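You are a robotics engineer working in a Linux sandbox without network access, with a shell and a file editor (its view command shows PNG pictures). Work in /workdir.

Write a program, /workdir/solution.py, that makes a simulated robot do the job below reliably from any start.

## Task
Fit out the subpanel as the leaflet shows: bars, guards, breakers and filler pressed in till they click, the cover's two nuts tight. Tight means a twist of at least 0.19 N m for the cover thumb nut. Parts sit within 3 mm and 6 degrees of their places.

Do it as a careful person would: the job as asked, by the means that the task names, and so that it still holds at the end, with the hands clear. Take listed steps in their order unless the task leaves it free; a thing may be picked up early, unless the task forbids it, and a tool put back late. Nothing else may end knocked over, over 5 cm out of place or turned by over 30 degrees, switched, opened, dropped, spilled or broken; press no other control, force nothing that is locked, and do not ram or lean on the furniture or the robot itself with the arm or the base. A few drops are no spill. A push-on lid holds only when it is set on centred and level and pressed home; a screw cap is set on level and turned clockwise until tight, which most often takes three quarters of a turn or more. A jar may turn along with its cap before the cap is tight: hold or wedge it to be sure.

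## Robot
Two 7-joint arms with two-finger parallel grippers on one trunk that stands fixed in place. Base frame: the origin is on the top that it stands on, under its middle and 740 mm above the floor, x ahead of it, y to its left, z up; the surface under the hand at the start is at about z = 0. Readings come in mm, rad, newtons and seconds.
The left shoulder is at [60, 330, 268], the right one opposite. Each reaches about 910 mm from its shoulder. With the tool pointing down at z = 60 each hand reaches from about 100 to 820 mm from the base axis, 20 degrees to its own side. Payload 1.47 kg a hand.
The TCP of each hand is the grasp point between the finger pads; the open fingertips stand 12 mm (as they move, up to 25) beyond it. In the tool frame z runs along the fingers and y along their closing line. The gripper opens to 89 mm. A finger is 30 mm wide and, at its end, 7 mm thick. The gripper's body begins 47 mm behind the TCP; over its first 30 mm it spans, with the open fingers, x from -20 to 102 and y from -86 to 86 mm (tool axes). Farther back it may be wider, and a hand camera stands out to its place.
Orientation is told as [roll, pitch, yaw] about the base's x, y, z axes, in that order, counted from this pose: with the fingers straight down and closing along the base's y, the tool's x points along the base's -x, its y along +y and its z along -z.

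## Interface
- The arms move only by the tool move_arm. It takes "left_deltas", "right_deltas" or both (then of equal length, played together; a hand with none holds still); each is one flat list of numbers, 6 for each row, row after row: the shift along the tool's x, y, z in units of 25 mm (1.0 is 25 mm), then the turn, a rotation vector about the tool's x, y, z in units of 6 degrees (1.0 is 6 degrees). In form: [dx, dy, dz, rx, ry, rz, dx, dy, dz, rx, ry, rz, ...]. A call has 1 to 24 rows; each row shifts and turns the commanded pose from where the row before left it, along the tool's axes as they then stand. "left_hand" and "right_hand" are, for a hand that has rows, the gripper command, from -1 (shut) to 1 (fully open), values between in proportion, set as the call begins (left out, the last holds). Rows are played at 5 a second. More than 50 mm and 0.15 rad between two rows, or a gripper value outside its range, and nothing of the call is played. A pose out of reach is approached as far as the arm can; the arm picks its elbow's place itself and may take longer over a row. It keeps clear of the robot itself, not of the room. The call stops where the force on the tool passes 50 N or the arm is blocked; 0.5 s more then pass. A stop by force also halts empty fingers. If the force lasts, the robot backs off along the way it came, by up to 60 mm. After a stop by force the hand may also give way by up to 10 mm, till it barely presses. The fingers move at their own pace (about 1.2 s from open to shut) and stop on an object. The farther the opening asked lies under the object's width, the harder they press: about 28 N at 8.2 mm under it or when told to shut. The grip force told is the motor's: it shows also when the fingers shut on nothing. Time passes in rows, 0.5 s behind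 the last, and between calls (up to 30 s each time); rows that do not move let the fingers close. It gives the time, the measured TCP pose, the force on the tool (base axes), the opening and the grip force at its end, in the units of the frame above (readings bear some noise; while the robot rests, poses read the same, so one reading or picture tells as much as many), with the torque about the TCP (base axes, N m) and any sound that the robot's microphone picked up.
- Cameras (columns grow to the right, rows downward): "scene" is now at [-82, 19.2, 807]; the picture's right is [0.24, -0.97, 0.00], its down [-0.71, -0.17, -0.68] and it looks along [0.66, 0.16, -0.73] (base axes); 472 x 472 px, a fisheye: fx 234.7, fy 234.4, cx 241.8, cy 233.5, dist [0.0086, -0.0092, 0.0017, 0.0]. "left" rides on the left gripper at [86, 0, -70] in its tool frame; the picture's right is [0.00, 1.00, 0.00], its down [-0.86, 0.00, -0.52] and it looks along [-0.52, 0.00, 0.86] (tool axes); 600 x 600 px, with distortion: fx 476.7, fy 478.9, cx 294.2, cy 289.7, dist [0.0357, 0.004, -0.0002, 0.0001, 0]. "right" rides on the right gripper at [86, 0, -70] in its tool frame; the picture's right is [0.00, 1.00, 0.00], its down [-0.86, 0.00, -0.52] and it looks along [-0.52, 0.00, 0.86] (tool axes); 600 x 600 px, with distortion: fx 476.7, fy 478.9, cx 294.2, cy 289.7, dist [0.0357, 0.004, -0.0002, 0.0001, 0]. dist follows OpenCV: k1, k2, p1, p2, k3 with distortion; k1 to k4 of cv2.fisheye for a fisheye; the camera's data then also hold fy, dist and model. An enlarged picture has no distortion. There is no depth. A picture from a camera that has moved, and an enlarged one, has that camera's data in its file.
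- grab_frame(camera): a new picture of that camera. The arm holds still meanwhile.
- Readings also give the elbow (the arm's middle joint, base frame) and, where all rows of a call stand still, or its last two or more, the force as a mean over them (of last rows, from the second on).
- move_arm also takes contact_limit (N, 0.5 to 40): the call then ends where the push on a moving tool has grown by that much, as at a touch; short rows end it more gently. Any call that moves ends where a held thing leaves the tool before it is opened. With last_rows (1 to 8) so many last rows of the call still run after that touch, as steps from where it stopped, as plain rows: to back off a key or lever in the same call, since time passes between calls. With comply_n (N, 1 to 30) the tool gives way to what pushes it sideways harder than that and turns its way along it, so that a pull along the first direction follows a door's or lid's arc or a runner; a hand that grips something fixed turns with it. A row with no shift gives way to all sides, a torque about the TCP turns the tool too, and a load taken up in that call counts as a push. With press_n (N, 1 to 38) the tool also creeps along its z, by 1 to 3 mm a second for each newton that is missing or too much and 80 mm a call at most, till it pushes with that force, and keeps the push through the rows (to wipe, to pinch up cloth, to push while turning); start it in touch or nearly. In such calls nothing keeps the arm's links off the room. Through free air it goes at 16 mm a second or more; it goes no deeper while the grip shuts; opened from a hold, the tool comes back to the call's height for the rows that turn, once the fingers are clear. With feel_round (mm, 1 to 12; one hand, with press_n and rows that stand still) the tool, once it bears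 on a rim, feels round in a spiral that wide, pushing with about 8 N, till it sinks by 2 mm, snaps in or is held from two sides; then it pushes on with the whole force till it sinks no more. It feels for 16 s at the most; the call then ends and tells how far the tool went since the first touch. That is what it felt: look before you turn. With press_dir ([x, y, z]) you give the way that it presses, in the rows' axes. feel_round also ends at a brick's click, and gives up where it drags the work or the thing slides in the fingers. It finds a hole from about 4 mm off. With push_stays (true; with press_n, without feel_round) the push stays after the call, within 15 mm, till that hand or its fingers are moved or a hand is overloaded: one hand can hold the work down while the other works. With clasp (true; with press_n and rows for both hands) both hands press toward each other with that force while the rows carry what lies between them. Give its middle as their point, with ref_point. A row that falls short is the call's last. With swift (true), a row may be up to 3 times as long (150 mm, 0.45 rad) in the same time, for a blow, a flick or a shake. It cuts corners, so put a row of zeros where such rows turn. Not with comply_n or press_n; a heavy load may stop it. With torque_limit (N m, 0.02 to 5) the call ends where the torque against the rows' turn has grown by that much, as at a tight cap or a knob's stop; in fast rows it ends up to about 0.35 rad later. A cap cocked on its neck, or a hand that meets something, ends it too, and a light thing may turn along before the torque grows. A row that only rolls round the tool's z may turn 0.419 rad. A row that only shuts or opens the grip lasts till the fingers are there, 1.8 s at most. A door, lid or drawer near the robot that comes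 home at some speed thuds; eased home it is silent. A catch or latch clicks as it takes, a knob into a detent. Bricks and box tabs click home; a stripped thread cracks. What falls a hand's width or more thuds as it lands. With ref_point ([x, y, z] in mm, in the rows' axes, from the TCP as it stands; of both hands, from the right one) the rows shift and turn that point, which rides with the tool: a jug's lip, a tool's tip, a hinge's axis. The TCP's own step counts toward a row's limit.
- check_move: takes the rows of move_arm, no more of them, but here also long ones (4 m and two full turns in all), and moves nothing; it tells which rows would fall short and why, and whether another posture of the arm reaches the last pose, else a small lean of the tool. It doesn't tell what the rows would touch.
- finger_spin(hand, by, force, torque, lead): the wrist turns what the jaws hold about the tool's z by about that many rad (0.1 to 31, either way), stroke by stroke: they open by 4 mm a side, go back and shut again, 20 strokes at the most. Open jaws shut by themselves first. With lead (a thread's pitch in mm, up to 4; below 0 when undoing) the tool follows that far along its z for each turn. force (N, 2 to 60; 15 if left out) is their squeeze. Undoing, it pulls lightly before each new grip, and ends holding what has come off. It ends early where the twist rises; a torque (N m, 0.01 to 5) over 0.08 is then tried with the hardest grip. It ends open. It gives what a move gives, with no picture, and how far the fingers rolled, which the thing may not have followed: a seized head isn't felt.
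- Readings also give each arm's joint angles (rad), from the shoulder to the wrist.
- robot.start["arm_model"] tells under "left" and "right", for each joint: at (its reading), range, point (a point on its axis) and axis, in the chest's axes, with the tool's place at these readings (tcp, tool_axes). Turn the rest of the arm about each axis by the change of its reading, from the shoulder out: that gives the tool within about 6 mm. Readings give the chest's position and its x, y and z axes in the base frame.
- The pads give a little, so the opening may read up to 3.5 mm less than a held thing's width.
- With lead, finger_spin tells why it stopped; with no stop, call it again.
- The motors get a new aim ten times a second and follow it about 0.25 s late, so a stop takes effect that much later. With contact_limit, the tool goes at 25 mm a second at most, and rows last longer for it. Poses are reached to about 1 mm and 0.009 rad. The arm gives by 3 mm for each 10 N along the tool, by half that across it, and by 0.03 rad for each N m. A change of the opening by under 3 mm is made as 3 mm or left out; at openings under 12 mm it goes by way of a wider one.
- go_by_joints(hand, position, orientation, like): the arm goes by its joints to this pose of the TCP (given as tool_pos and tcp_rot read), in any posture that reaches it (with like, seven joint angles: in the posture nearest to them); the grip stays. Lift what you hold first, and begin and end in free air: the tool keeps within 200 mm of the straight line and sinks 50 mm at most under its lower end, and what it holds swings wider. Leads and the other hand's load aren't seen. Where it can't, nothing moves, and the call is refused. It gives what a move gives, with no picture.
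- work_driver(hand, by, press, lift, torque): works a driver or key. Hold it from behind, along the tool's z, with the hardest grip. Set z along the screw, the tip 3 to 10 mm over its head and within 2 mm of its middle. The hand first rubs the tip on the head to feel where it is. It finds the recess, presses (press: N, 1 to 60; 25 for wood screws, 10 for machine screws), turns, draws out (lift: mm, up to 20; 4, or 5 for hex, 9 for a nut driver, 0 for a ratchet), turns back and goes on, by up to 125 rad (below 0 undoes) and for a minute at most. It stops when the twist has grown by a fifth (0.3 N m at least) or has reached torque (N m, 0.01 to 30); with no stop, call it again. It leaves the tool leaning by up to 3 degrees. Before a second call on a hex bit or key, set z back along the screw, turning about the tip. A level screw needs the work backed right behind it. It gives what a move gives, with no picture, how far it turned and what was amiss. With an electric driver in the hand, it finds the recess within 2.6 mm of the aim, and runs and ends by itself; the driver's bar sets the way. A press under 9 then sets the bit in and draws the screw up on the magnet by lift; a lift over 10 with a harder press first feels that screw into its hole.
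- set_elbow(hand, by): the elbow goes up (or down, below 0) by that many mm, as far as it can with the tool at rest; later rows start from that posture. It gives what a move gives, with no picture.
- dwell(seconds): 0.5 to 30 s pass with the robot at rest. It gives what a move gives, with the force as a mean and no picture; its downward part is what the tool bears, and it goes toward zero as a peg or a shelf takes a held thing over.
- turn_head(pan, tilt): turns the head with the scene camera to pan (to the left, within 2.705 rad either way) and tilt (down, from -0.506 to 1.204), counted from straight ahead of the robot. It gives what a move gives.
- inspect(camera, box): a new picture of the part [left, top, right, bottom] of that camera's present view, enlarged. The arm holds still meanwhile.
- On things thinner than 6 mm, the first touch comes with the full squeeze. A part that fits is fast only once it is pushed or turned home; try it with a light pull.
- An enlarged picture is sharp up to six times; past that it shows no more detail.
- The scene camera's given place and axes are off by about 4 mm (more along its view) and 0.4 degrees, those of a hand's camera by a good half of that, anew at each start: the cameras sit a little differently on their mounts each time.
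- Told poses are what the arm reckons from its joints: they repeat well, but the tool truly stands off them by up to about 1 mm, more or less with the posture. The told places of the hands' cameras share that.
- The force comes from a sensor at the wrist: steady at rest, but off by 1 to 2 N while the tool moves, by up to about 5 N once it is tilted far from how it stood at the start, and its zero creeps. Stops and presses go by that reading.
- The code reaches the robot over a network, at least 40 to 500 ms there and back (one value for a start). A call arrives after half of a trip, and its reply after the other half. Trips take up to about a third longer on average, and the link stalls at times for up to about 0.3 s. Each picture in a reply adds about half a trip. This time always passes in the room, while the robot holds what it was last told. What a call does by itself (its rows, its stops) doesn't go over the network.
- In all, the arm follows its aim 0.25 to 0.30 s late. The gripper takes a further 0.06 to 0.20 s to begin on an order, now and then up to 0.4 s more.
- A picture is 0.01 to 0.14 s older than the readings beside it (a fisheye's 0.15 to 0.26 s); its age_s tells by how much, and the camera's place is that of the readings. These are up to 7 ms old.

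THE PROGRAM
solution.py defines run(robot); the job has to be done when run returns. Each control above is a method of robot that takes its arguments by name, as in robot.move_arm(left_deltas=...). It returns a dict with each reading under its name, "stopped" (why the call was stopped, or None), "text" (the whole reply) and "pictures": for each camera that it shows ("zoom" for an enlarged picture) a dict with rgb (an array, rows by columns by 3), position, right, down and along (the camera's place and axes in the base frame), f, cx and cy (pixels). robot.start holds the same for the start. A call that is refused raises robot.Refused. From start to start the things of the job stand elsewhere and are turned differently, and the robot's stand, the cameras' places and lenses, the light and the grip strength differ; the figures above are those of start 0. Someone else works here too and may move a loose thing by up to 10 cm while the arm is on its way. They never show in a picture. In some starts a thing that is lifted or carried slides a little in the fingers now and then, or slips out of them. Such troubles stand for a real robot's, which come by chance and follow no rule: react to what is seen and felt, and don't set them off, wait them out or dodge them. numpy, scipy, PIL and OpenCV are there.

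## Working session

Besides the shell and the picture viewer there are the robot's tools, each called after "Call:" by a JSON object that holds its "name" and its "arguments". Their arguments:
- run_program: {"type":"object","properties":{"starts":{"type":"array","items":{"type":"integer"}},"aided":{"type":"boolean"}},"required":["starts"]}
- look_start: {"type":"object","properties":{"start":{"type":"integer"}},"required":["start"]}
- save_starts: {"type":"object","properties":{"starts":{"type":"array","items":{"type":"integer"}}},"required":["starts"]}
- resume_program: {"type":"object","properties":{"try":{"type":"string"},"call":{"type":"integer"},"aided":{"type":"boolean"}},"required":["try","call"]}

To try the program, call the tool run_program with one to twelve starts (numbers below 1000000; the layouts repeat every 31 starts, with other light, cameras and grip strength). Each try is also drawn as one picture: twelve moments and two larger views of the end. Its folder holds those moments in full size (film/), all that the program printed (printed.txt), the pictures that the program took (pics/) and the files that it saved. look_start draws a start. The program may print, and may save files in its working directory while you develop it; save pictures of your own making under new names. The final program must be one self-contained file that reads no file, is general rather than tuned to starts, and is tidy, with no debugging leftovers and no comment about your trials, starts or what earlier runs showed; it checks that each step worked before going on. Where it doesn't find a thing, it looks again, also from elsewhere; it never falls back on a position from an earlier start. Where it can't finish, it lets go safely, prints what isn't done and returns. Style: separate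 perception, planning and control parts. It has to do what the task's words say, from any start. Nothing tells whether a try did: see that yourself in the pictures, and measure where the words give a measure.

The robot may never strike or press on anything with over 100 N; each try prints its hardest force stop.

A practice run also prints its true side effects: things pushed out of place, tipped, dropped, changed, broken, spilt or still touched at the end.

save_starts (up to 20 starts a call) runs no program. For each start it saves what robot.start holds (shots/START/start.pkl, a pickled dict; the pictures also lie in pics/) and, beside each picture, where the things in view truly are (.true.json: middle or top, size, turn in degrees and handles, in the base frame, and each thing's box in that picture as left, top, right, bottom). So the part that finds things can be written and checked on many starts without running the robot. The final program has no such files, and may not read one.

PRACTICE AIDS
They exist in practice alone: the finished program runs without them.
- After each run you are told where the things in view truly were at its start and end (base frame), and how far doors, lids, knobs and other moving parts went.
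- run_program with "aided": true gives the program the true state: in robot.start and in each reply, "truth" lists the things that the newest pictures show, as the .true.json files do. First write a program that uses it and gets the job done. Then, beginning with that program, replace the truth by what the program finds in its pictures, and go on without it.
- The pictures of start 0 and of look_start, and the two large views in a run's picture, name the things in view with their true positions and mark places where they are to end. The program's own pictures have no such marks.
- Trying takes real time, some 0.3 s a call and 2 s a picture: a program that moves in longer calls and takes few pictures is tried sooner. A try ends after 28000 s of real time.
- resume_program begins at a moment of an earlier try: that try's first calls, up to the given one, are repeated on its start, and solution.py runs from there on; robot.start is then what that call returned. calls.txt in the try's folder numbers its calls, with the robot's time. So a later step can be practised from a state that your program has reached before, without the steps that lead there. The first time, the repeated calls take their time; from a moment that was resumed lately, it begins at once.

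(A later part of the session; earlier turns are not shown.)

```bash
cd /workdir; cat src/a_geometry.py src/b_models.py
```

```text
import contextlib
import functools
import itertools
import math
from collections import Counter, namedtuple

import cv2
import numpy as np
from scipy.spatial import ConvexHull
from scipy.spatial.transform import Rotation

# =============================================================================
# Geometry: millimetres and radians; a pose is a 4 x 4 matrix
# =============================================================================

X, Y, Z = np.eye(3)
DEG = math.pi / 180


def pose(position=(0, 0, 0), rotation=np.eye(3)):
    T = np.eye(4)
    T[:3, :3], T[:3, 3] = rotation, position
    return T


def shift(x=0.0, y=0.0, z=0.0):
    return pose((x, y, z))


def turn(axis, angle):
    return pose(rotation=Rotation.from_rotvec(np.multiply(axis, angle)).as_matrix())


def flat(x, y, yaw):
    c, s = math.cos(yaw), math.sin(yaw)
    return np.array([[c, -s, 0, x], [s, c, 0, y], [0, 0, 1, 0], [0, 0, 0, 1]])


def nudge(v):
    """The pose of a shift and a rotation vector, six numbers."""
    return pose(v[:3], Rotation.from_rotvec(v[3:6]).as_matrix())


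def inverse(T):
    return pose(-T[:3, :3].T @ T[:3, 3], T[:3, :3].T)


def apply(T, points):
    return np.asarray(points, float) @ T[:3, :3].T + T[:3, 3]


def apply_each(poses, points):
    """The points under each of several poses."""
    return points @ poses[:, :3, :3].transpose(0, 2, 1) + poses[:, None, :3, 3]


def raised(T, by):
    return shift(z=by) @ T


def rotvec(T):
    return Rotation.from_matrix(T[:3, :3]).as_rotvec()


def norm(v):
    return np.linalg.norm(v, axis=-1)


def unit(v):
    return v / np.maximum(norm(v), 1e-9)[..., None]


def wrap(angle):
    return (angle + math.pi) % (2 * math.pi) - math.pi


def heading(v):
    return math.atan2(v[1], v[0])


def block(x, y, z, bevel=0.0):
    """Corners of a block given by three ranges, with all its edges bevelled."""
    spans = np.sort(np.array([x, y, z], float), axis=1)
    middle, half = spans.mean(1), np.diff(spans)[:, 0] / 2
    signs = np.array(list(itertools.product((-1, 1), repeat=3)))
    if not bevel:
        return middle + signs * half
    return np.vstack([middle + signs * (half - bevel * (1 - axis)) for axis in np.eye(3)])


def extrude(axis, span, outline):
    """Corners of a prism along x (0) or y (1); the outline is in the other of them and z."""
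    return np.array([(a, b, z) if axis == 0 else (b, a, z) for a in span for b, z in outline], float)


def lathe(x, y, outline, sides=16):
    """Corners of an upright round body; the outline is in radius and height."""
    angles = np.arange(sides) * 2 * math.pi / sides
    return np.array([(x + r * math.cos(a), y + r * math.sin(a), z) for r, z in outline for a in angles])


def surface(solids, spacing):
    """Points spread over these solids' faces, their corners among them."""
    points = list(solids)
    for a, b, c in np.vstack([solid[ConvexHull(solid).simplices] for solid in solids]):
        count = math.ceil(1.5 * max(norm(b - a), norm(c - a), norm(c - b)) / spacing)
        weights = np.mgrid[:count + 1, :count + 1].reshape(2, -1).T / count
        points.append(a + weights[weights.sum(1) <= 1] @ [b - a, c - a])
    points = np.vstack(points)
    return points[np.unique(np.floor(points / spacing), axis=0, return_index=True)[1]]


class Shape:
    """A union of convex solids, with its edges cut into short pieces for matching."""

    def __init__(self, solids, piece=8.0, marks=()):
        self.solids = [np.asarray(s, float) for s in solids]
        faces = [self._faces(s) for s in self.solids]
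        most = max(map(len, faces))
        self.faces = np.array([np.vstack([f, np.repeat(f[:1], most - len(f), 0)]) for f in faces])
        self.corners = np.vstack(self.solids)
        self.low, self.high = self.corners.min(0), self.corners.max(0)
        edges = [e for s, f in zip(self.solids, faces) for e in self._edges(s, f)]
        edges += [(np.array(a, float), np.array(b, float), n, n) for a, b, n in marks]
        pieces = []
        for number, (a, b, n1, n2) in enumerate(edges):
            count = math.ceil(norm(b - a) / piece)
            for k in range(count):
                pieces.append((a + (b - a) * (k + 0.5) / count, (b - a) / (2 * count), n1, n2, [number] * 3))
        pieces = np.array(pieces)
        middle, _, n1, n2, _ = pieces.transpose(1, 0, 2)
        seam = (self.holds(middle + 0.2 * (n1 - n2)) | self.holds(middle + 0.2 * (n2 - n1))) & ~self.holds(middle + 0.2 * (n1 + n2))
        self.middle, self.half, self.normal1, self.normal2, self.edge = pieces[~seam | (norm(n1 - n2) < 1e-6)].transpose(1, 0, 2)
        bend = (self.normal1 * self.normal2).sum(1)
        self.smooth = (bend > math.cos(25 * DEG)) & (bend < 0.9999)

    @staticmethod
    def _faces(corners):
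        equations = ConvexHull(corners).equations
        return equations[np.unique(equations.round(4), axis=0, return_index=True)[1]]

    @staticmethod
    def _edges(corners, faces):
        on = np.abs(corners @ faces[:, :3].T + faces[:, 3]) < 1e-3
        for i, j in zip(*np.nonzero(np.triu(on.T.astype(int) @ on, 1) >= 2)):
            ends = corners[on[:, i] & on[:, j]]
            along = ends @ np.cross(faces[i, :3], faces[j, :3])
            a, b = ends[along.argmin()], ends[along.argmax()]
            if norm(b - a) > 1.7:
                yield a, b, faces[i, :3], faces[j, :3]

    def holds(self, points, grow=0.0):
        """Which points lie in the shape."""
        return self.depth(points) > -grow

    def depth(self, points):
        """About how deep each point lies in the shape; below 0, how far outside."""
        return -np.min([(points @ faces[:, :3].T + faces[:, 3]).max(-1) for faces in self.faces], 0)

    def hides(self, eye, points, grow=-0.15):
        """Which points lie in or behind the shape, seen from the eye (both in its frame)."""
        hidden = np.zeros(len(points), bool)
        for faces in self.faces:
            depth = faces[:, :3] @ eye + faces[:, 3] - grow
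            slope = (points - eye) @ faces[:, :3].T
            cross = -depth / np.where(np.abs(slope) < 1e-9, 1e-9, slope)
            enter = np.where(slope <= -1e-9, cross, 0).max(1)
            leave = np.where(slope > -1e-9, cross, 1).min(1)
            hidden |= np.maximum(enter, 0) < np.minimum(leave, 1)
        return hidden

    def visible(self, eye):
        """Indices of the edge pieces that are seen from the eye."""
        sight = unit(eye - self.middle)
        front1, front2 = (sight * self.normal1).sum(1) > 0, (sight * self.normal2).sum(1) > 0
        index = np.nonzero(np.where(self.smooth, front1 ^ front2, front1 | front2))[0]
        return index[~self.hides(eye, self.middle[index])]



# =============================================================================
# Models: the subpanel, its parts, the leaflet's steps and the gripper.
# The box's x runs to the robot's right and its y away from the robot.
# =============================================================================

SIDES = (-1, 1)


def span(half, middle=0.0):
    return middle - half, middle + half


def ring(middle, radius, normal, sides=10):
    """The rim of a hole, as lines drawn on a face."""
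    spoke = radius * np.roll(normal, 1)
    points = [middle + apply(turn(normal, 2 * math.pi * k / sides), spoke) for k in range(sides)]
    return [(points[k - 1], points[k], normal) for k in range(sides)]


class Kind:
    """A sort of thing: how it looks, how it can lie, and between which faces it can be pinched.

    painted: (paint, solid) pairs.
    ups: the directions in it that can point up when it lies still; so many of the first are the usual ones.
    repeat: how often it looks the same in a full turn about its z.
    pinches: (axis, block): the block's two faces across that axis take the fingers.
    flips: axes about which half a turn leaves its outline nearly the same.
    pitch: a shift along its x that leaves most of its edges where they were.
    bulk: the solids that the arms keep clear of, if these are more than it has.
    """

    def __init__(self, name, painted, ups=(Z,), usual=1, repeat=1, pinches=(), flips=(), marks=(), piece=6.0, pitch=0, bulk=None):
        self.name, self.usual, self.repeat, self.pinches = name, usual, repeat, pinches
        self.paints = [paint for paint, _ in painted]
        self.shape = Shape([solid for _, solid in painted], piece, marks)
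        self.middle = (self.shape.low + self.shape.high) / 2
        self.radius = norm(self.shape.corners - self.middle).max()
        self.twins = [turn(Z, 2 * math.pi * k / repeat) for k in range(repeat)]
        self.slides = [shift(s * pitch) for s in SIDES if pitch]
        self.aliases = self.slides + [pose(self.middle) @ turn(axis, math.pi) @ pose(-self.middle) for axis in flips]
        self.bulk = bulk or self.shape.solids
        self.rests = [self.grounded(turn(unit(np.cross(up, Z)) if up[:2].any() else X, math.acos(up[2]))) for up in unit(np.array(ups))]

    def grounded(self, T):
        """A pose turned like this one, in which the thing lies on the table over the origin."""
        middle = apply(T, self.middle)
        return shift(-middle[0], -middle[1], -apply(T, self.shape.corners)[:, 2].min()) @ T

    def gap(self, A, B):
        """How far a thing's corners move, at most, between two poses."""
        return min(norm(apply(A @ twin - B, self.shape.corners)).max() for twin in self.twins)

    def rest_of(self, T):
        """The number of the rest that a thing in this pose is nearest to."""
        return int(np.argmax([max((T @ twin)[2, :3] @ rest[2, :3] for twin in self.twins) for rest in self.rests]))


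def breaker(name, half, body, handle, button=False):
    foot = [(-half, 14), (half, 14)] + [(s * (half - inset), z) for s in SIDES for inset, z in ((0, 2.5), (2.3, 0))]
    casing, nose = block(span(half), span(36), (14, 44), 1.2), block(span(half), span(21), (44, 64), 1.2)
    lever = block(span(half - 3), (-2, 7), (64, 73), 1.2)
    painted = [(body, extrude(1, (-36, 13.8), foot)), (body, extrude(1, (18.2, 36), foot)),
               (body, casing), (body, nose), (handle, lever)]
    if button:
        painted.append(("button", block(span(5), (9.5, 17.5), (64, 67), 0.6)))
    whole = block(span(half), span(36), (0, 44))
    pinches = [(1, whole), (1, nose), (0, whole), (0, block(span(half), span(21), (0, 64)))]
    pinches += [(2, block(span(half - 2), ys, (0, top))) for ys, top in (((-21, -2), 64), ((-2, 7), 73), ((-36, -22), 44), ((22, 36), 44))]
    return Kind(name, painted, (Z, X, -X, Y, -Y), 3, 1, pinches, [Z])


def bar(name, screws, paint):
    body, places = block(span(7 * screws + 1), span(6.5), (0, 16), 1.2), 14 * np.arange(screws) - 7 * (screws - 1)
    heads = [lathe(x, 0, [(3.9, 16), (3.9, 16.9)], 10) for x in places]
    holes = [line for x in places for s in SIDES for line in ring((x, s * 6.5, 8), 2.1, s * Y, 8)]
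    return Kind(name, [(paint, solid) for solid in [body] + heads], (Z, Y, X, -Z), 2, 2, [(axis, body) for axis in range(3)], [X], holes, pitch=14)


def tray(x, y, inner, floor, top, wall, lead, deep):
    """A holder on its pedestal: four walls, each with a sloping lead-in."""
    def section(middle, half, s):
        return [(middle + s * (half + out), z) for out, z in ((0, floor), (wall, floor), (wall, top), (lead, top), (0, top - deep))]
    solids = [block(span(inner[0] + wall, x), span(inner[1] + wall, y), (4, floor), 1)]
    for s in SIDES:
        solids += [extrude(0, span(inner[0], x), section(y, inner[1], s)),
                   extrude(1, span(inner[1] + wall, y), section(x, inner[0], s))]
    return solids


def bay(number):
    return (number - 4.5) * 25.4


RIM, PLATE = 66.0, 4.0  # the height of the box, and the thickness of its cover
HOLDERS, LUGS, STUDS = [(35, -66), (-60, 66)], [(30, 66), (75, 66)], [(116, 56), (-116, -70)]


def box():
    solids = [block(span(131), span(91), (0, 4))]
    for s in SIDES:
        solids += [block(span(135), (s * 91, s * 95), (0, RIM + 0.3)), block((s * 131, s * 135), span(91), (0, RIM + 0.3)),
                   block((s * 135, s * 157), span(11), (0, 3))]
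    solids += tray(0, 0, (101.9, 36.6), 19, 30, 5, 2, 3)
    solids += [extrude(1, span(36.6), [(bay(k + 0.5) + dx, z) for dx, z in ((-2.45, 19), (2.45, 19), (0, 21.6))]) for k in range(2, 8)]
    solids += [extrude(0, span(7, bay(k)), [(14.75, 19), (17.25, 19), (17.25, 28), (16, 31), (14.75, 28)]) for k in range(1, 9)]
    for (x, y), half in zip(HOLDERS, (36.5, 50.5)):
        solids += tray(x, y, (half, 7), 37, 41, 3.5, 1.8, 2)
    for x, y in LUGS:
        solids += [block(span(12, x), span(12, y), (4, 39), 1),
                   np.vstack([block(span(a, x), span(b, y), (39, top)) for a, b, top in ((7, 5, 51), (5, 7, 51), (5, 5, 53))])]
    for x, y in STUDS:
        solids += [lathe(x, y, [(7, 4), (7, RIM)]), lathe(x, y, [(3, RIM), (3, 82), (2, 83)])]
    return Kind("box", [("steel", solid) for solid in solids], piece=7.93)


def cover():
    plate = [block(span(137), (s * 22.2, s * 97), (0, PLATE)) for s in SIDES]
    plate += [block((s * 103, s * 137), span(22.2), (0, PLATE)) for s in SIDES]
    handle = block(span(28), (-50, -38), (PLATE - 2, 22), 2)
    marks = [line for x, y in STUDS for line in ring((x, y, PLATE), 4, Z, 12)]
    return Kind("cover", [("grey", solid) for solid in plate] + [("dark", handle)], pinches=[(1, handle)], marks=marks, piece=9.0)


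def guard():
    walls = [block(span(11), (s * 7.4, s * 11), (0, 15)) for s in SIDES] + [block((s * 7.4, s * 11), span(7.4), (0, 15)) for s in SIDES]
    painted = [("yellow", solid) for solid in walls + [block(span(11), span(11), (15, 19), 0.9)]]
    return Kind("guard", painted, (Z, X, -Z), 1, 4, [(axis, block(span(11), span(11), (0, 19))) for axis in (0, 1)], piece=5.0)


def nut():
    painted = [("brass", lathe(0, 0, [(12, 4.5), (12, 14)], 24)), ("brass", lathe(0, 0, [(7.7, 0), (7.7, 4.5)], 20))]
    pinches = [(1, block(span(4), span(12), (4.5, 14))), (2, block(span(6), span(6), (0, 14)))]
    return Kind("nut", painted, (Z, X, -Z), 1, 36, pinches, marks=ring((0, 0, 0), 4, -Z) + ring((0, 0, 14), 4, Z))


def filler():
    plug, handle = block(span(10.5), span(21.6), (0, 6)), block(span(6), span(16), (8, 18), 1.2)
    painted = [("dark", plug), ("dark", block(span(12), span(26), (6, 8))), ("dark", handle)]
    pinches = [(axis, solid) for axis in (0, 1) for solid in (handle, block(span(12), span(26), (4, 10)))]
    return Kind("filler", painted, (Z, (0.88, 0, -0.47), (0.97, 0, 0.24), -Z), 1, 2, pinches, piece=5.0)


BOX, COVER, GUARD, NUT, FILLER = box(), cover(), guard(), nut(), filler()
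GROUND_BAR, NEUTRAL_BAR = BARS = bar("ground bar", 5, "brass"), bar("neutral bar", 7, "silver")
MAIN = breaker("main breaker", 25, "dark", "white")
BLUE = breaker("blue breaker", 12, "dark", "blue")
RED = breaker("red breaker", 12, "grey", "red")
FAULT = breaker("ground fault breaker", 12, "white", "dark", button=True)
SLIM_BREAKERS = [BLUE, RED, FAULT]  # these differ in little but their colours
BREAKERS = [MAIN] + SLIM_BREAKERS
LEAFLET = Kind("leaflet", [("white", extrude(0, span(210), [(-96, 0), (-93, 0), (57, 265), (60, 265)])),
                           ("grey", block(span(210), (-92, 96), (0, 3)))], piece=20.0,
               bulk=[extrude(0, span(220), [(-96, 0), (62, 275), (75, 275), (100, 0)])])
COLUMN = Kind("arm's foot", [("white", lathe(0, 0, [(64, 0), (64, 12)])), ("white", lathe(0, 0, [(50, 12), (50, 330)])),
                             ("white", block((-112, -50), span(22), (15, 70)))], piece=50.0)
MAST = Kind("mast", [("grey", lathe(0, 0, [(51, 0), (51, 50)])), ("dark", block((-70, 78), span(27), (50, 130))),
                     ("dark", np.vstack([lathe(-5, 0, [(24, 130)]), lathe(-85, 0, [(24, 850)])]))], piece=100.0)
PARTS = [GROUND_BAR, NEUTRAL_BAR, GUARD, MAIN, BLUE, RED, FAULT, NUT, FILLER]

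WIDEST = 89.0
CAMERA = pose((86, 0, -70), turn(Y, -0.5434)[:3, :3] @ turn(Z, math.pi / 2)[:3, :3])  # in the tool's frame
PAD = 15.5  # half the width of a finger


def fingertip(width):
    """How far the fingertips stand beyond the TCP at this opening."""
    return math.sqrt(55 ** 2 - (width / 2 - 8.9) ** 2) - 29.5


def fingers(width):
    tip, inner = fingertip(width), width / 2
    solids = []
    for s in SIDES:
        solids += [block(span(PAD), (s * inner, s * (inner + 7)), (tip - 42, tip)),
                   block(span(8.5), (s * (inner + 7), s * (inner + 13)), (tip - 46, tip - 10))]
    return solids


def hand(width):
    """The gripper behind its fingers, with its camera."""
    tip, inner = fingertip(width), width / 2
    link = [(inner + 5, tip - 42), (inner + 16, tip - 42), (inner + 38, tip - 65), (inner + 48, tip - 76), (inner + 36, tip - 86), (inner, tip - 70)]
    camera = block((73, 117), span(14), (-100, -62))
    return [extrude(0, span(12), [(s * y, z) for y, z in link]) for s in SIDES] + [
        np.vstack([block(span(22), span(50), (-60, -47)), block(span(38), span(45), (-150, -130))]),
        block((-58, -32), span(16), (-120, -82)), camera, np.vstack([block((80, 95), span(8), (-100, -85)), block((30, 40), span(8), (-135, -120))])]


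def about_pads(T):
    """A motion about the middle of the pads, in the tool's frame."""
    return shift(z=15) @ T @ shift(z=-15)


def hanging(position, yaw, lean=0.0):
    """A tool pose with the camera toward yaw; lean tips the fingers toward the camera's side."""
    return pose(position) @ turn(Z, yaw) @ turn(X, math.pi) @ turn(Y, lean)


Grip = namedtuple("Grip", "tool width")  # the tool's pose in the thing's frame, and the thing's width there
Step = namedtuple("Step", "name kind seat grips aside", defaults=[0])  # aside: 1 if its only neighbour is on its left


def from_above(width, tip, places, yaws=(0, math.pi)):
    """Grips with the fingertips at this height of a part, which leave them room at its seat."""
    return [Grip(hanging((x, y, tip + fingertip(width)), yaw), width) for x, y in places for yaw in yaws]


def leaflet_steps():
    along_bar = from_above(13, 6, [(x, 0) for x in (0, -10, 10, -20, 20)])
    steps = [Step(kind.name, kind, shift(*at, 37), along_bar) for kind, at in zip(BARS, HOLDERS)]
    steps += [Step(f"{which} guard", GUARD, shift(*at, 39), from_above(22, 5, [(0, 0)], (math.pi / 2, -math.pi / 2)))
              for which, at in zip(("left", "right"), LUGS)]
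    steps += [Step(f"{kind.name} in bay {int(n)}", kind, shift(bay(n), 0, 19), from_above(42, 46, [(5 * aside, 0)]), aside)
              for kind, n, aside in ((MAIN, 1.5, 0), (BLUE, 3, 1), (BLUE, 6, 0), (RED, 4, 1), (RED, 5, 0), (FAULT, 7, 1))]
    steps += [Step(COVER.name, COVER, shift(z=RIM), from_above(12, 6.5, [(0, -44)]))]
    steps += [Step(f"{which} nut", NUT, shift(*at, RIM + PLATE), from_above(24, 3.5, [(0, 0)], np.arange(4) * math.pi / 2))
              for which, at in zip(("far", "near"), STUDS)]
    return steps + [Step(FILLER.name, FILLER, shift(bay(8), 0, RIM), from_above(32, 9.5, [(4.5, 0)]), 1)]
```

```bash
cd /workdir; cat src/d_scene.py
```

```text
# =============================================================================
# Perception, part 2: which things lie where on the mat
# =============================================================================

TINTS = np.array([[1 / 3, 1 / 3, 1 / 3], [-0.85, 1, -0.15], [0, 1, -1]], np.float32).T  # lightness, green, yellow

# How each paint differs from the mat beside it, and by how much that varies, in the tints above
PAINTS = {
    "dark": ((-0.46, -0.18, -0.19), (0.28, 0.05, 0.08)),
    "steel": ((-0.4, -0.17, -0.2), (0.4, 0.05, 0.08)),
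    "grey": ((0.52, -0.16, -0.21), (0.2, 0.05, 0.07)),
    "white": ((0.78, -0.16, -0.17), (0.25, 0.05, 0.07)),
    "silver": ((0.45, -0.14, -0.19), (0.4, 0.07, 0.08)),
    "brass": ((0.12, -0.24, 0.52), (0.4, 0.07, 0.14)),
    "yellow": ((0.25, -0.14, 0.92), (0.35, 0.06, 0.27)),
    "button": ((0.1, -0.15, 0.4), (0.5, 0.08, 0.4)),
    "blue": ((0.0, 0.12, -0.72), (0.3, 0.12, 0.15)),
    "red": ((-0.12, -0.93, -0.1), (0.3, 0.2, 0.1)),
}
MAT = np.array([4.5, 0.09, 0.31])  # roughly: each camera's own figure is found from here


def paint_cost(paint, colour, trust_in_light=1.0):
    middle, spread = PAINTS[paint]
    return float(((colour - middle) / spread) ** 2 @ (trust_in_light, 1, 1))


def first(entry):
    return entry[0]


class Thing:
    def __init__(self, kind, T, loose=True):
        self.kind, self.pose, self.loose = kind, T, loose
        self.troubles = 0  # how often it couldn't be taken

    @property
    def middle(self):
        return apply(self.pose, self.kind.middle)

    @property
    def corners(self):
        return apply(self.pose, self.kind.shape.corners)

    @property
    def on_mat(self):
        """Whether it lies on the bare mat in one of its rests."""
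        rest = self.kind.rests[self.kind.rest_of(self.pose)]
        return self.corners[:, 2].min() < 3 and abs(self.middle[2] - apply(rest, self.kind.middle)[2]) < 1.5


def telltale(view, kind, T):
    """For a bar: 1 if its top in this pose shows the row of screws, -1 if it is bare, 0 if it is out of sight."""
    if kind not in BARS:
        return 0.0
    screws, eye, ramp = round(kind.shape.high[0] / 7), apply(inverse(T), view.pose[:3, 3]), unit(np.arange(28) - 13.5)[:, None]
    ripples = []
    for y, z in itertools.product((-3, 0, 3), (16.4, 17)):
        line = np.array([(x, y, 17) for x in np.arange(0.25 - 7 * screws, 7 * screws, 0.5)])
        points = apply(T, line + (z - 17) * Z)
        pixels = view.project(points)
        seen = view.inside(pixels) & ~view.blocked(points, (kind.shape, T)) & ~kind.shape.hides(eye, line, -0.1)
        rows = view.sample(pixels).reshape(screws, 28, 3)[seen.reshape(screws, 28).all(1)]  # one row for each screw
        if len(rows) > 1:
            rows = rows - rows.mean(1, keepdims=True) - ramp * (rows * ramp).sum(1, keepdims=True)
            ripples.append(((rows.sum(0) ** 2).sum() - (rows ** 2).sum()) / (28 * len(rows) * (len(rows) - 1)))
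    return float(np.clip(math.sqrt(max(0, *ripples)) / 0.015 - 2, -1, 1)) if ripples else 0.0


class Finder:
    """Explains what a picture shows against the mat, by the outlines, edges and colours of things."""

    def __init__(self, view, mat):
        self.view = view
        colour = np.log(cv2.GaussianBlur(view.rgb.astype(np.float32), (0, 0), 0.8) + 8) @ TINTS
        some = colour[::4, ::4].reshape(-1, 3)
        for _ in range(5):
            alike = (np.abs(some - mat) < (9, 0.07, 0.14)).all(1)
            if alike.mean() > 0.15:
                mat = np.median(some[alike], 0)
        self.mat, self.colour = mat, colour - mat
        self.glare = (view.rgb.max(2) >= 225) & (self.colour[..., 0] > 0.5)
        self.bare = (np.hypot(self.colour[..., 1] / 0.085, self.colour[..., 2] / 0.17) < 1) & ~self.glare
        self.hidden = np.pad(np.zeros(np.subtract(self.bare.shape, 4), bool), 2, constant_values=True)
        for shape, T in view.blockers:
            self.hidden |= view.outline(shape.solids, T, 5)
        self.bare &= ~self.hidden
        self.filled = np.where(self.bare, -1, ~self.hidden).astype(np.float32)  # 1: a thing, -1: the mat, 0: can't tell

    def scale(self, point):
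        """Pixels for each mm at this point."""
        return self.view.f / max(apply(inverse(self.view.pose), point)[2], 50)

    def explain(self, thing, margin=3.0):
        covered = self.view.outline(thing.kind.shape.solids, thing.pose, 1 + margin * self.scale(thing.pose[:3, 3]))
        self.filled[covered & (self.filled > 0)] = 0

    def guesses(self, kind, rest, at, yaws=None):
        """(score, pose) of the two ways in which a thing near this pixel would fill its outline best."""
        view, height = self.view, apply(rest, kind.middle)[2]
        spot = view.ground(at, height)
        cell = max(1.4, kind.radius / 24) * self.scale(spot)
        half = 48 if kind.radius > 25 else 24
        grid = np.mgrid[-half:half, -half:half].T * cell + at
        window = view.sample(grid, cv2.blur(self.filled, (math.ceil(cell),) * 2)) * view.inside(grid, 0)
        spectrum = cv2.dft(window.astype(np.float32))
        if yaws is None:
            yaws = np.arange(0, 2 * math.pi / (kind.repeat if rest[2, 2] > 0.9 else 1) - 1e-3, 10 * DEG)
        solids, scores, poses, reach = kind.shape.solids[:8], [], [], round(0.45 * half)
        corners, ends = apply(rest, np.vstack(solids)), np.cumsum([len(solid) for solid in solids])[:-1]
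        for yaw in yaws:
            inside = np.zeros(window.shape, np.uint8)
            for outline in np.split((view.project(apply(flat(*spot[:2], yaw), corners)) - at) / cell + half, ends):
                fill(inside, outline)
            kernel = (1.5 * inside - 0.5 * widen(inside, 3)).astype(np.float32)
            score = cv2.idft(cv2.mulSpectrums(spectrum, cv2.dft(kernel), 0, conjB=True), flags=cv2.DFT_SCALE | cv2.DFT_REAL_OUTPUT)
            _, best, _, where = cv2.minMaxLoc(np.roll(score, reach, (0, 1))[:2 * reach + 1, :2 * reach + 1])
            scores.append(best / max(np.abs(kernel).sum(), 1))
            poses.append(flat(*view.ground(at + (np.array(where) - reach) * cell, height)[:2], yaw) @ rest)
        peaks = np.nonzero((scores >= np.roll(scores, 1)) & (scores >= np.roll(scores, -1)))[0]
        return sorted(((scores[k], poses[k]) for k in peaks), key=first, reverse=True)[:2]

    def shares(self, kind, T):
        """What share of a thing's outline shows something, shows the mat, and spills over its border."""
        view, scale = self.view, self.scale(apply(T, kind.middle))
        inside = view.outline(kind.shape.solids, T)
        core = widen(inside, -1 - 0.7 * scale) > 0
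        ring = (widen(inside, 2 + 3.5 * scale) > 0) & (widen(inside, 1 + 1.2 * scale) == 0)
        in_view = view.inside(view.project(apply(T, kind.shape.middle))).mean()
        if not core.any() or not ring.any():
            return 0.0, 0.0, 0.0
        return in_view * (self.filled[core] > 0).mean(), in_view * self.bare[core].mean(), (self.filled[ring] > 0).mean()

    def colours(self, kind, T):
        """The colour that each paint of a thing shows, against the mat round it."""
        view = self.view
        labels = np.zeros(view.size[::-1], np.uint8)
        far = [-norm(apply(T, solid.mean(0)) - view.pose[:3, 3]) for solid in kind.shape.solids]
        for k in np.argsort(far):
            fill(labels, view.project(apply(T, kind.shape.solids[k])), 1 + kind.paints.index(kind.paints[k]))
        near = (widen(labels, 12) > 0) & self.bare
        light = np.percentile(self.colour[near, 0], 70) if near.any() else 0.0
        colours = {}
        for paint in set(kind.paints):
            k = kind.paints.index(paint)
            rows, columns = np.nonzero((widen(labels == 1 + k, -1) > 0) & ~self.glare)
            pixels = np.transpose([columns, rows])[::1 + len(rows) // 100]
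            pixels = pixels[~view.blocked(view.ground(pixels, apply(T, kind.shape.solids[k].mean(0))[2]), (kind.shape, T))]
            if len(pixels) >= 6:
                colours[paint] = np.median(self.colour[pixels[:, 1], pixels[:, 0]], 0) - (light, 0, 0)
        return colours

    def discord(self, kind, T):
        """How badly the colours suit such a thing."""
        return min(20.0, sum(min(paint_cost(paint, colour), 14) for paint, colour in self.colours(kind, T).items()))

    def best_sort(self, kind, T, bias=0.0):
        """The kind, among those of this shape, that the colours suit best."""
        sorts = SLIM_BREAKERS if kind in SLIM_BREAKERS else [kind]
        return min(sorts, key=lambda sort: self.discord(sort, T) - bias * (sort is kind))

    def rate(self, kind, T, reach=4.0):
        """Fits a thing that rests on the table near this pose; gives (merit, thing)."""
        T, match = fit_on_table([self.view], kind, T, reach)
        shown, bare, spill = self.shares(kind, T)
        merit = match.support - 2 * bare - 0.7 * spill - 0.02 * self.discord(kind, T) - 2 * max(0, 0.7 - shown)
        return merit + 0.1 * telltale(self.view, kind, T), Thing(kind, T)

    def identify(self, at, kinds, likely=(), most=6):
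        """(merit, thing) for what lies at this pixel, or None. likely: (kind, rest number) pairs besides the usual."""
        half = max(3, round(5 * self.scale(self.view.ground(at))))
        patch = tuple(slice(max(0, int(k) - half), max(0, int(k)) + half) for k in at[::-1])
        if self.glare[patch].mean() < 0.3:
            colour = np.median(self.colour[patch], (0, 1))
            kinds = [kind for kind in kinds if min(paint_cost(paint, colour, 0.2) for paint in kind.paints) < 20]
        ways = [(kind, number) for kind in kinds for number in range(len(kind.rests))]
        rated = []
        for odd in (False, True):
            guesses = [(score, kind, T) for kind, number in ways if odd == (number >= kind.usual and (kind, number) not in likely)
                       for score, T in self.guesses(kind, kind.rests[number], at) if score > 0.4]
            guesses = [(score - 0.01 * self.discord(kind, T), kind, T) for score, kind, T in sorted(guesses, key=first, reverse=True)[:4 * most]]
            guesses.sort(key=first, reverse=True)
            for score, kind, T in guesses[:most]:
                if score > guesses[0][0] - 0.15:
                    merit, thing = self.rate(kind, T)
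                    rated.append((merit - 0.12 * odd, thing))
            if rated and max(map(first, rated)) > 0.3:
                break
        if not rated:
            return None
        best = max(rated, key=first)[1]
        kind = self.best_sort(best.kind, best.pose)
        return max((self.rate(kind, best.pose @ alias) for alias in [np.eye(4)] + kind.aliases), key=first)


def fit_on_table(views, kind, T, reach=0.0):
    """The pose, slid and turned on the table, in which a thing lies best on the pictures' edges."""
    middle = apply(T, kind.middle)
    start = shift(-middle[0], -middle[1]) @ T

    def placed(x):
        return flat(middle[0] + x[0], middle[1] + x[1], x[2]) @ start
    size = max(reach, 2.0)
    match = Match([(view, kind.shape, lambda x, back=inverse(view.pose): back @ placed(x)) for view in views],
                  (size, size, size / kind.radius if kind.repeat < 24 or abs(T[2, 2]) < 0.9 else 1e-4))
    if reach:
        match.search(reach, 500)
    return placed(match.refine().x), match


CELL = 2.0
CORNER = np.array([-200.0, -900.0])
CELLS = np.mgrid[:500, :1000].transpose(1, 2, 0) * CELL + CORNER  # the x and y of each cell of the maps


def cells(points):
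    """The index into the maps of the cells under these points."""
    index = np.rint((np.asarray(points)[..., :2] - CORNER) / CELL).astype(int)
    return np.clip(index[..., 0], 0, 499), np.clip(index[..., 1], 0, 999)


def stamp(grid, points, value=1):
    fill(grid, ((np.asarray(points)[:, :2] - CORNER) / CELL)[:, ::-1], value)


def blobs(mask):
    """(area in square mm, mask) of each connected patch of a map."""
    count, labels, stats, _ = cv2.connectedComponentsWithStats(mask.astype(np.uint8))
    return [(stats[k, cv2.CC_STAT_AREA] * CELL ** 2, labels == k) for k in range(1, count)]


class World:
    """What is known of the table: its things, where the mat was seen, and what is there but unexplained."""

    def __init__(self, columns):
        self.things, self.box, self.mats = list(columns), None, {}
        self.fitted = []  # the things that sit in the box
        self.puzzles = []  # spots where something was seen from near by but not made out
        self.clear, self.strange, self.suspect, self.table, self.inland = np.zeros((5,) + CELLS.shape[:2], bool)

    def of_kind(self, kind):
        return [thing for thing in self.things if thing.kind is kind and thing.loose]

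    def read(self, view):
        """Notes where a picture shows the mat, and gives its finder."""
        finder = Finder(view, self.mats.get(view.camera, MAT))
        self.mats[view.camera] = finder.mat
        self.clear |= self._spread(view, finder.bare) > 0.9
        solid = [patch for area, patch in blobs(widen(self.clear, -5)) if area > 6000]
        if solid:
            table = np.zeros(self.table.shape, np.uint8)
            stamp(table, CELLS[np.any(solid, 0)])
            self.table, self.inland = widen(table, 5) > 0, widen(table, -3) > 0
        return finder

    @staticmethod
    def _spread(view, image):
        """An image of the picture's size, laid out on the table."""
        pixels = view.project(np.dstack([CELLS, np.zeros(CELLS.shape[:2])]))
        return view.sample(pixels, image.astype(np.float32)) * view.inside(pixels)

    def prepare(self, finder, but=None):
        """Leaves in a finder only what is on the table and is not a known thing; gives each pixel's place."""
        view = finder.view
        ground = view.ground(np.mgrid[:view.size[0], :view.size[1]].T)
        finder.filled[~self.table[cells(ground)]] = 0
        for thing in self.things:
            if thing is not but:
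                finder.explain(thing, 3 if thing.kind in PARTS + [BOX, COVER] else 12)
        return ground

    @staticmethod
    def _seeds(finder, ground, thinnest, area=True):
        """(pixel, radius in mm) of the thickest unexplained patches, one after the other."""
        view = finder.view
        size = ((ground - view.pose[:3, 3]) @ view.pose[:3, 2]) / view.f
        todo = (area & (size < 2.5)).astype(np.uint8)
        for _ in range(40):
            todo[finder.filled <= 0] = 0
            _, radius, _, at = cv2.minMaxLoc((cv2.distanceTransform(todo, cv2.DIST_L2, 3) * size).astype(np.float32))
            if radius < thinnest:
                return
            yield np.array(at, float), radius
            cv2.circle(todo, at, round(max(1.6 * radius, 14) / size[at[::-1]]), 0, -1)

    def find_large(self, kind, finders, near=None):
        """Looks for the box, the cover or (near a given pose) the leaflet; adds it if it is found."""
        guesses, yaws = [], None if near is None else heading(near[:, 0]) + np.arange(-10, 11, 5) * DEG
        for finder in finders:
            seeds = [at for at, _ in itertools.islice(self._seeds(finder, self.prepare(finder), 25), 6)]
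            for at in seeds if near is None else [finder.view.project(apply(near, kind.middle))]:
                if finder.view.inside(at, -200):
                    guesses += [(score, T, finder) for score, T in finder.guesses(kind, kind.rests[0], at, yaws)[:1]]
        rated = []
        for _, rough, finder in sorted(guesses, key=first, reverse=True)[:3]:
            for _, T in finder.guesses(kind, kind.rests[0], finder.view.project(apply(rough, kind.middle)), yaws):
                T, match = fit_on_table([finder.view], kind, fit_on_table([finder.view], kind, T, 20)[0], 4)
                _, bare, spill = finder.shares(kind, T)
                rated.append((match.support - 2 * bare - 0.3 * spill, Thing(kind, T, loose=kind is COVER)))
        merit, thing = max(rated, key=first, default=(0, None))
        if merit < 0.15:
            return None
        self.things.append(thing)
        return thing

    def station(self, points):
        """Which points lie where this job's parts belong: beside the box and not at the next job."""
        return apply(inverse(self.box.pose), points)[..., 0] < 380

    def _recheck(self, finder):
        """Follows the loose things that a picture shows a little moved, and forgets those that are gone."""
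        for thing in [thing for thing in self.things if thing.loose and thing.on_mat]:
            shown, bare, _ = finder.shares(thing.kind, thing.pose)
            gone = bare > 0.3
            if not gone and shown + bare > 0.85 and finder.scale(thing.middle) > 0.9:
                T, match = fit_on_table([finder.view], thing.kind, thing.pose, 5)
                gone = match.support <= 0.3 and bare > 0.08
                if match.support > 0.3:
                    thing.pose = T
            if gone:
                self.things.remove(thing)
                self.forget(thing.middle, 110 + thing.kind.radius)

    def update(self, finder, closer=None):
        """Brings the things and the maps up to date by a picture; closer(point) gives an enlarged view of what is new."""
        view = finder.view
        self._recheck(finder)
        if closer and not any(thing.kind is COVER for thing in self.things):
            self.find_large(COVER, [finder])
        ground, shown = self.prepare(finder), self._spread(view, ~finder.hidden) > 0.9
        if closer:
            self.suspect &= ~shown
        patience = len(self.puzzles) + 6 if closer else 0
        for at, radius in self._seeds(finder, ground, 3, self.station(ground) & self.inland[cells(ground)]):
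            point, found = view.ground(at, 10), None
            if 3.5 < radius < 45 and len(self.puzzles) < patience and sum(norm(point - spot) < 20 for spot in self.puzzles) < 3:
                near = self.enlarged(closer(point))
                found = near.identify(near.view.project(point), PARTS)
                if not found or found[0] < (0.22 if norm(at - view.centre) < 70 else 0.42):
                    self.puzzles.append(point)
                    found = None
            if found:
                self.things.append(found[1])
                finder.explain(found[1])
            elif radius < 45:
                self.suspect |= norm(CELLS - point[:2]) < 10
        self.clear |= self._spread(view, finder.bare) > 0.9
        self.strange[shown] = (widen(widen(self._spread(view, finder.filled) > 0.9, -2), 2) > 0)[shown]
        self.strange &= self.inland & ~self.clear

    def forget(self, point, radius):
        """Takes the mat round a point as unseen."""
        self.clear &= norm(CELLS - point[:2]) > radius
        self.puzzles[:] = [spot for spot in self.puzzles if norm((spot - point)[:2]) > radius]

    def enlarged(self, view, but=None):
        finder = Finder(view, self.mats[view.camera])
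        self.prepare(finder, but)
        return finder

    def unexplored(self, visited):
        """The middle of the place that is most likely to hold a part not yet found, or None."""
        covered = np.zeros(self.clear.shape, np.uint8)
        for thing in self.things:
            stamp(covered, thing.corners)
        spots = np.dstack([CELLS, np.zeros(CELLS.shape[:2])])
        todo = self.inland & self.station(spots) & (widen(covered, 3) == 0)
        for spot in visited:
            todo &= norm(spots - spot) > 70
        for mask in (self.strange & todo, self.suspect & todo, ~self.clear & todo):
            mask = widen(mask, -3)
            if mask.any():
                return spots[np.unravel_index((cv2.blur(mask.astype(np.float32), (90, 90)) * mask).argmax(), mask.shape)]
        return None


def calibrate(views, things):
    """Corrects the box's pose and finds a camera's mount, from pictures of the box and the things in it."""
    centre = things[0].pose

    def moved(x):
        return centre @ flat(*x[:3]) @ inverse(centre)
    match = Match([(view, thing.kind.shape, lambda x, view=view, T=thing.pose: inverse(view.told @ nudge(x[3:])) @ moved(x) @ T)
                   for view in views for thing in things], (5, 5, 0.02, 2, 2, 3, 0.004, 0.004, 0.004))
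    match.search(12).search(3).refine((0.8, 0.5, 0.3, 0.3))
    return moved(match.x), nudge(match.x[3:]), match


def fit_in_hand(view, kind, held, reach):
    """The pose in the tool's frame of a thing that may have slid and turned between the pads.

    Its distance from the camera shows poorly, so it is taken to have changed no more than its place across the sight.
    """
    back = inverse(view.pose) @ view.tool
    sight = unit((apply(held, kind.middle) - CAMERA[:3, 3]) * (1, 0, 1))

    def fit(start, reach, depth):
        def slid(x):
            return about_pads(nudge(np.append(x[:3] @ [np.cross(Y, sight), Y, sight], x[3:]))) @ start
        spread = np.multiply((1, 0.15, 0, 0.006, 0.03, 0.006), reach / 2) + (0, 0, depth, 0, 0, 0)
        match = Match([(view, kind.shape, lambda x: back @ slid(x))], spread).search(reach).refine()
        return slid(match.x), match

    T, match = fit(held, reach, 0.3)
    if abs(match.x[0]) > 1.2:
        T, match = fit(held, reach, abs(match.x[0]) / 2)
    for start, freedom, margin in [(held, reach, 0.12)] + [(T @ slide, 4, 0.05) for slide in kind.slides]:
        other = fit(start, freedom, freedom / 2)
        if other[1].support > match.support + margin:
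            T, match = other
    return T, match


def fit_near(views, things, about, spread, reach):
    """The shift by which things stand off their poses, all together, as seen near a point."""
    about = pose(about)

    def moved(x):
        return about @ nudge(x) @ inverse(about)
    match = Match([(view, thing.kind.shape, lambda x, back=inverse(view.pose), T=thing.pose: back @ moved(x) @ T)
                   for view in views for thing in things], spread)
    return moved(match.search(reach).refine().x), match


def fit_lying(view, kind, T, reach):
    """How well a thing that lies near this pose fits the picture, and the pose in which it does."""
    spread = np.multiply((1, 1, 0, 0, 0, 1 / kind.radius if kind is not NUT else 1e-4), reach / 2) + (0, 0, 0.8, 0.003, 0.003, 0)
    change, match = fit_near([view], [Thing(kind, T)], apply(T, kind.middle), spread, reach)
    return match.support + 0.1 * telltale(view, kind, change @ T), change @ T


def fit_box(view, things, about):
    return fit_near([view], things, about, (1.0, 1.0, 0.7, 0.003, 0.003, 0.004), 3)
```

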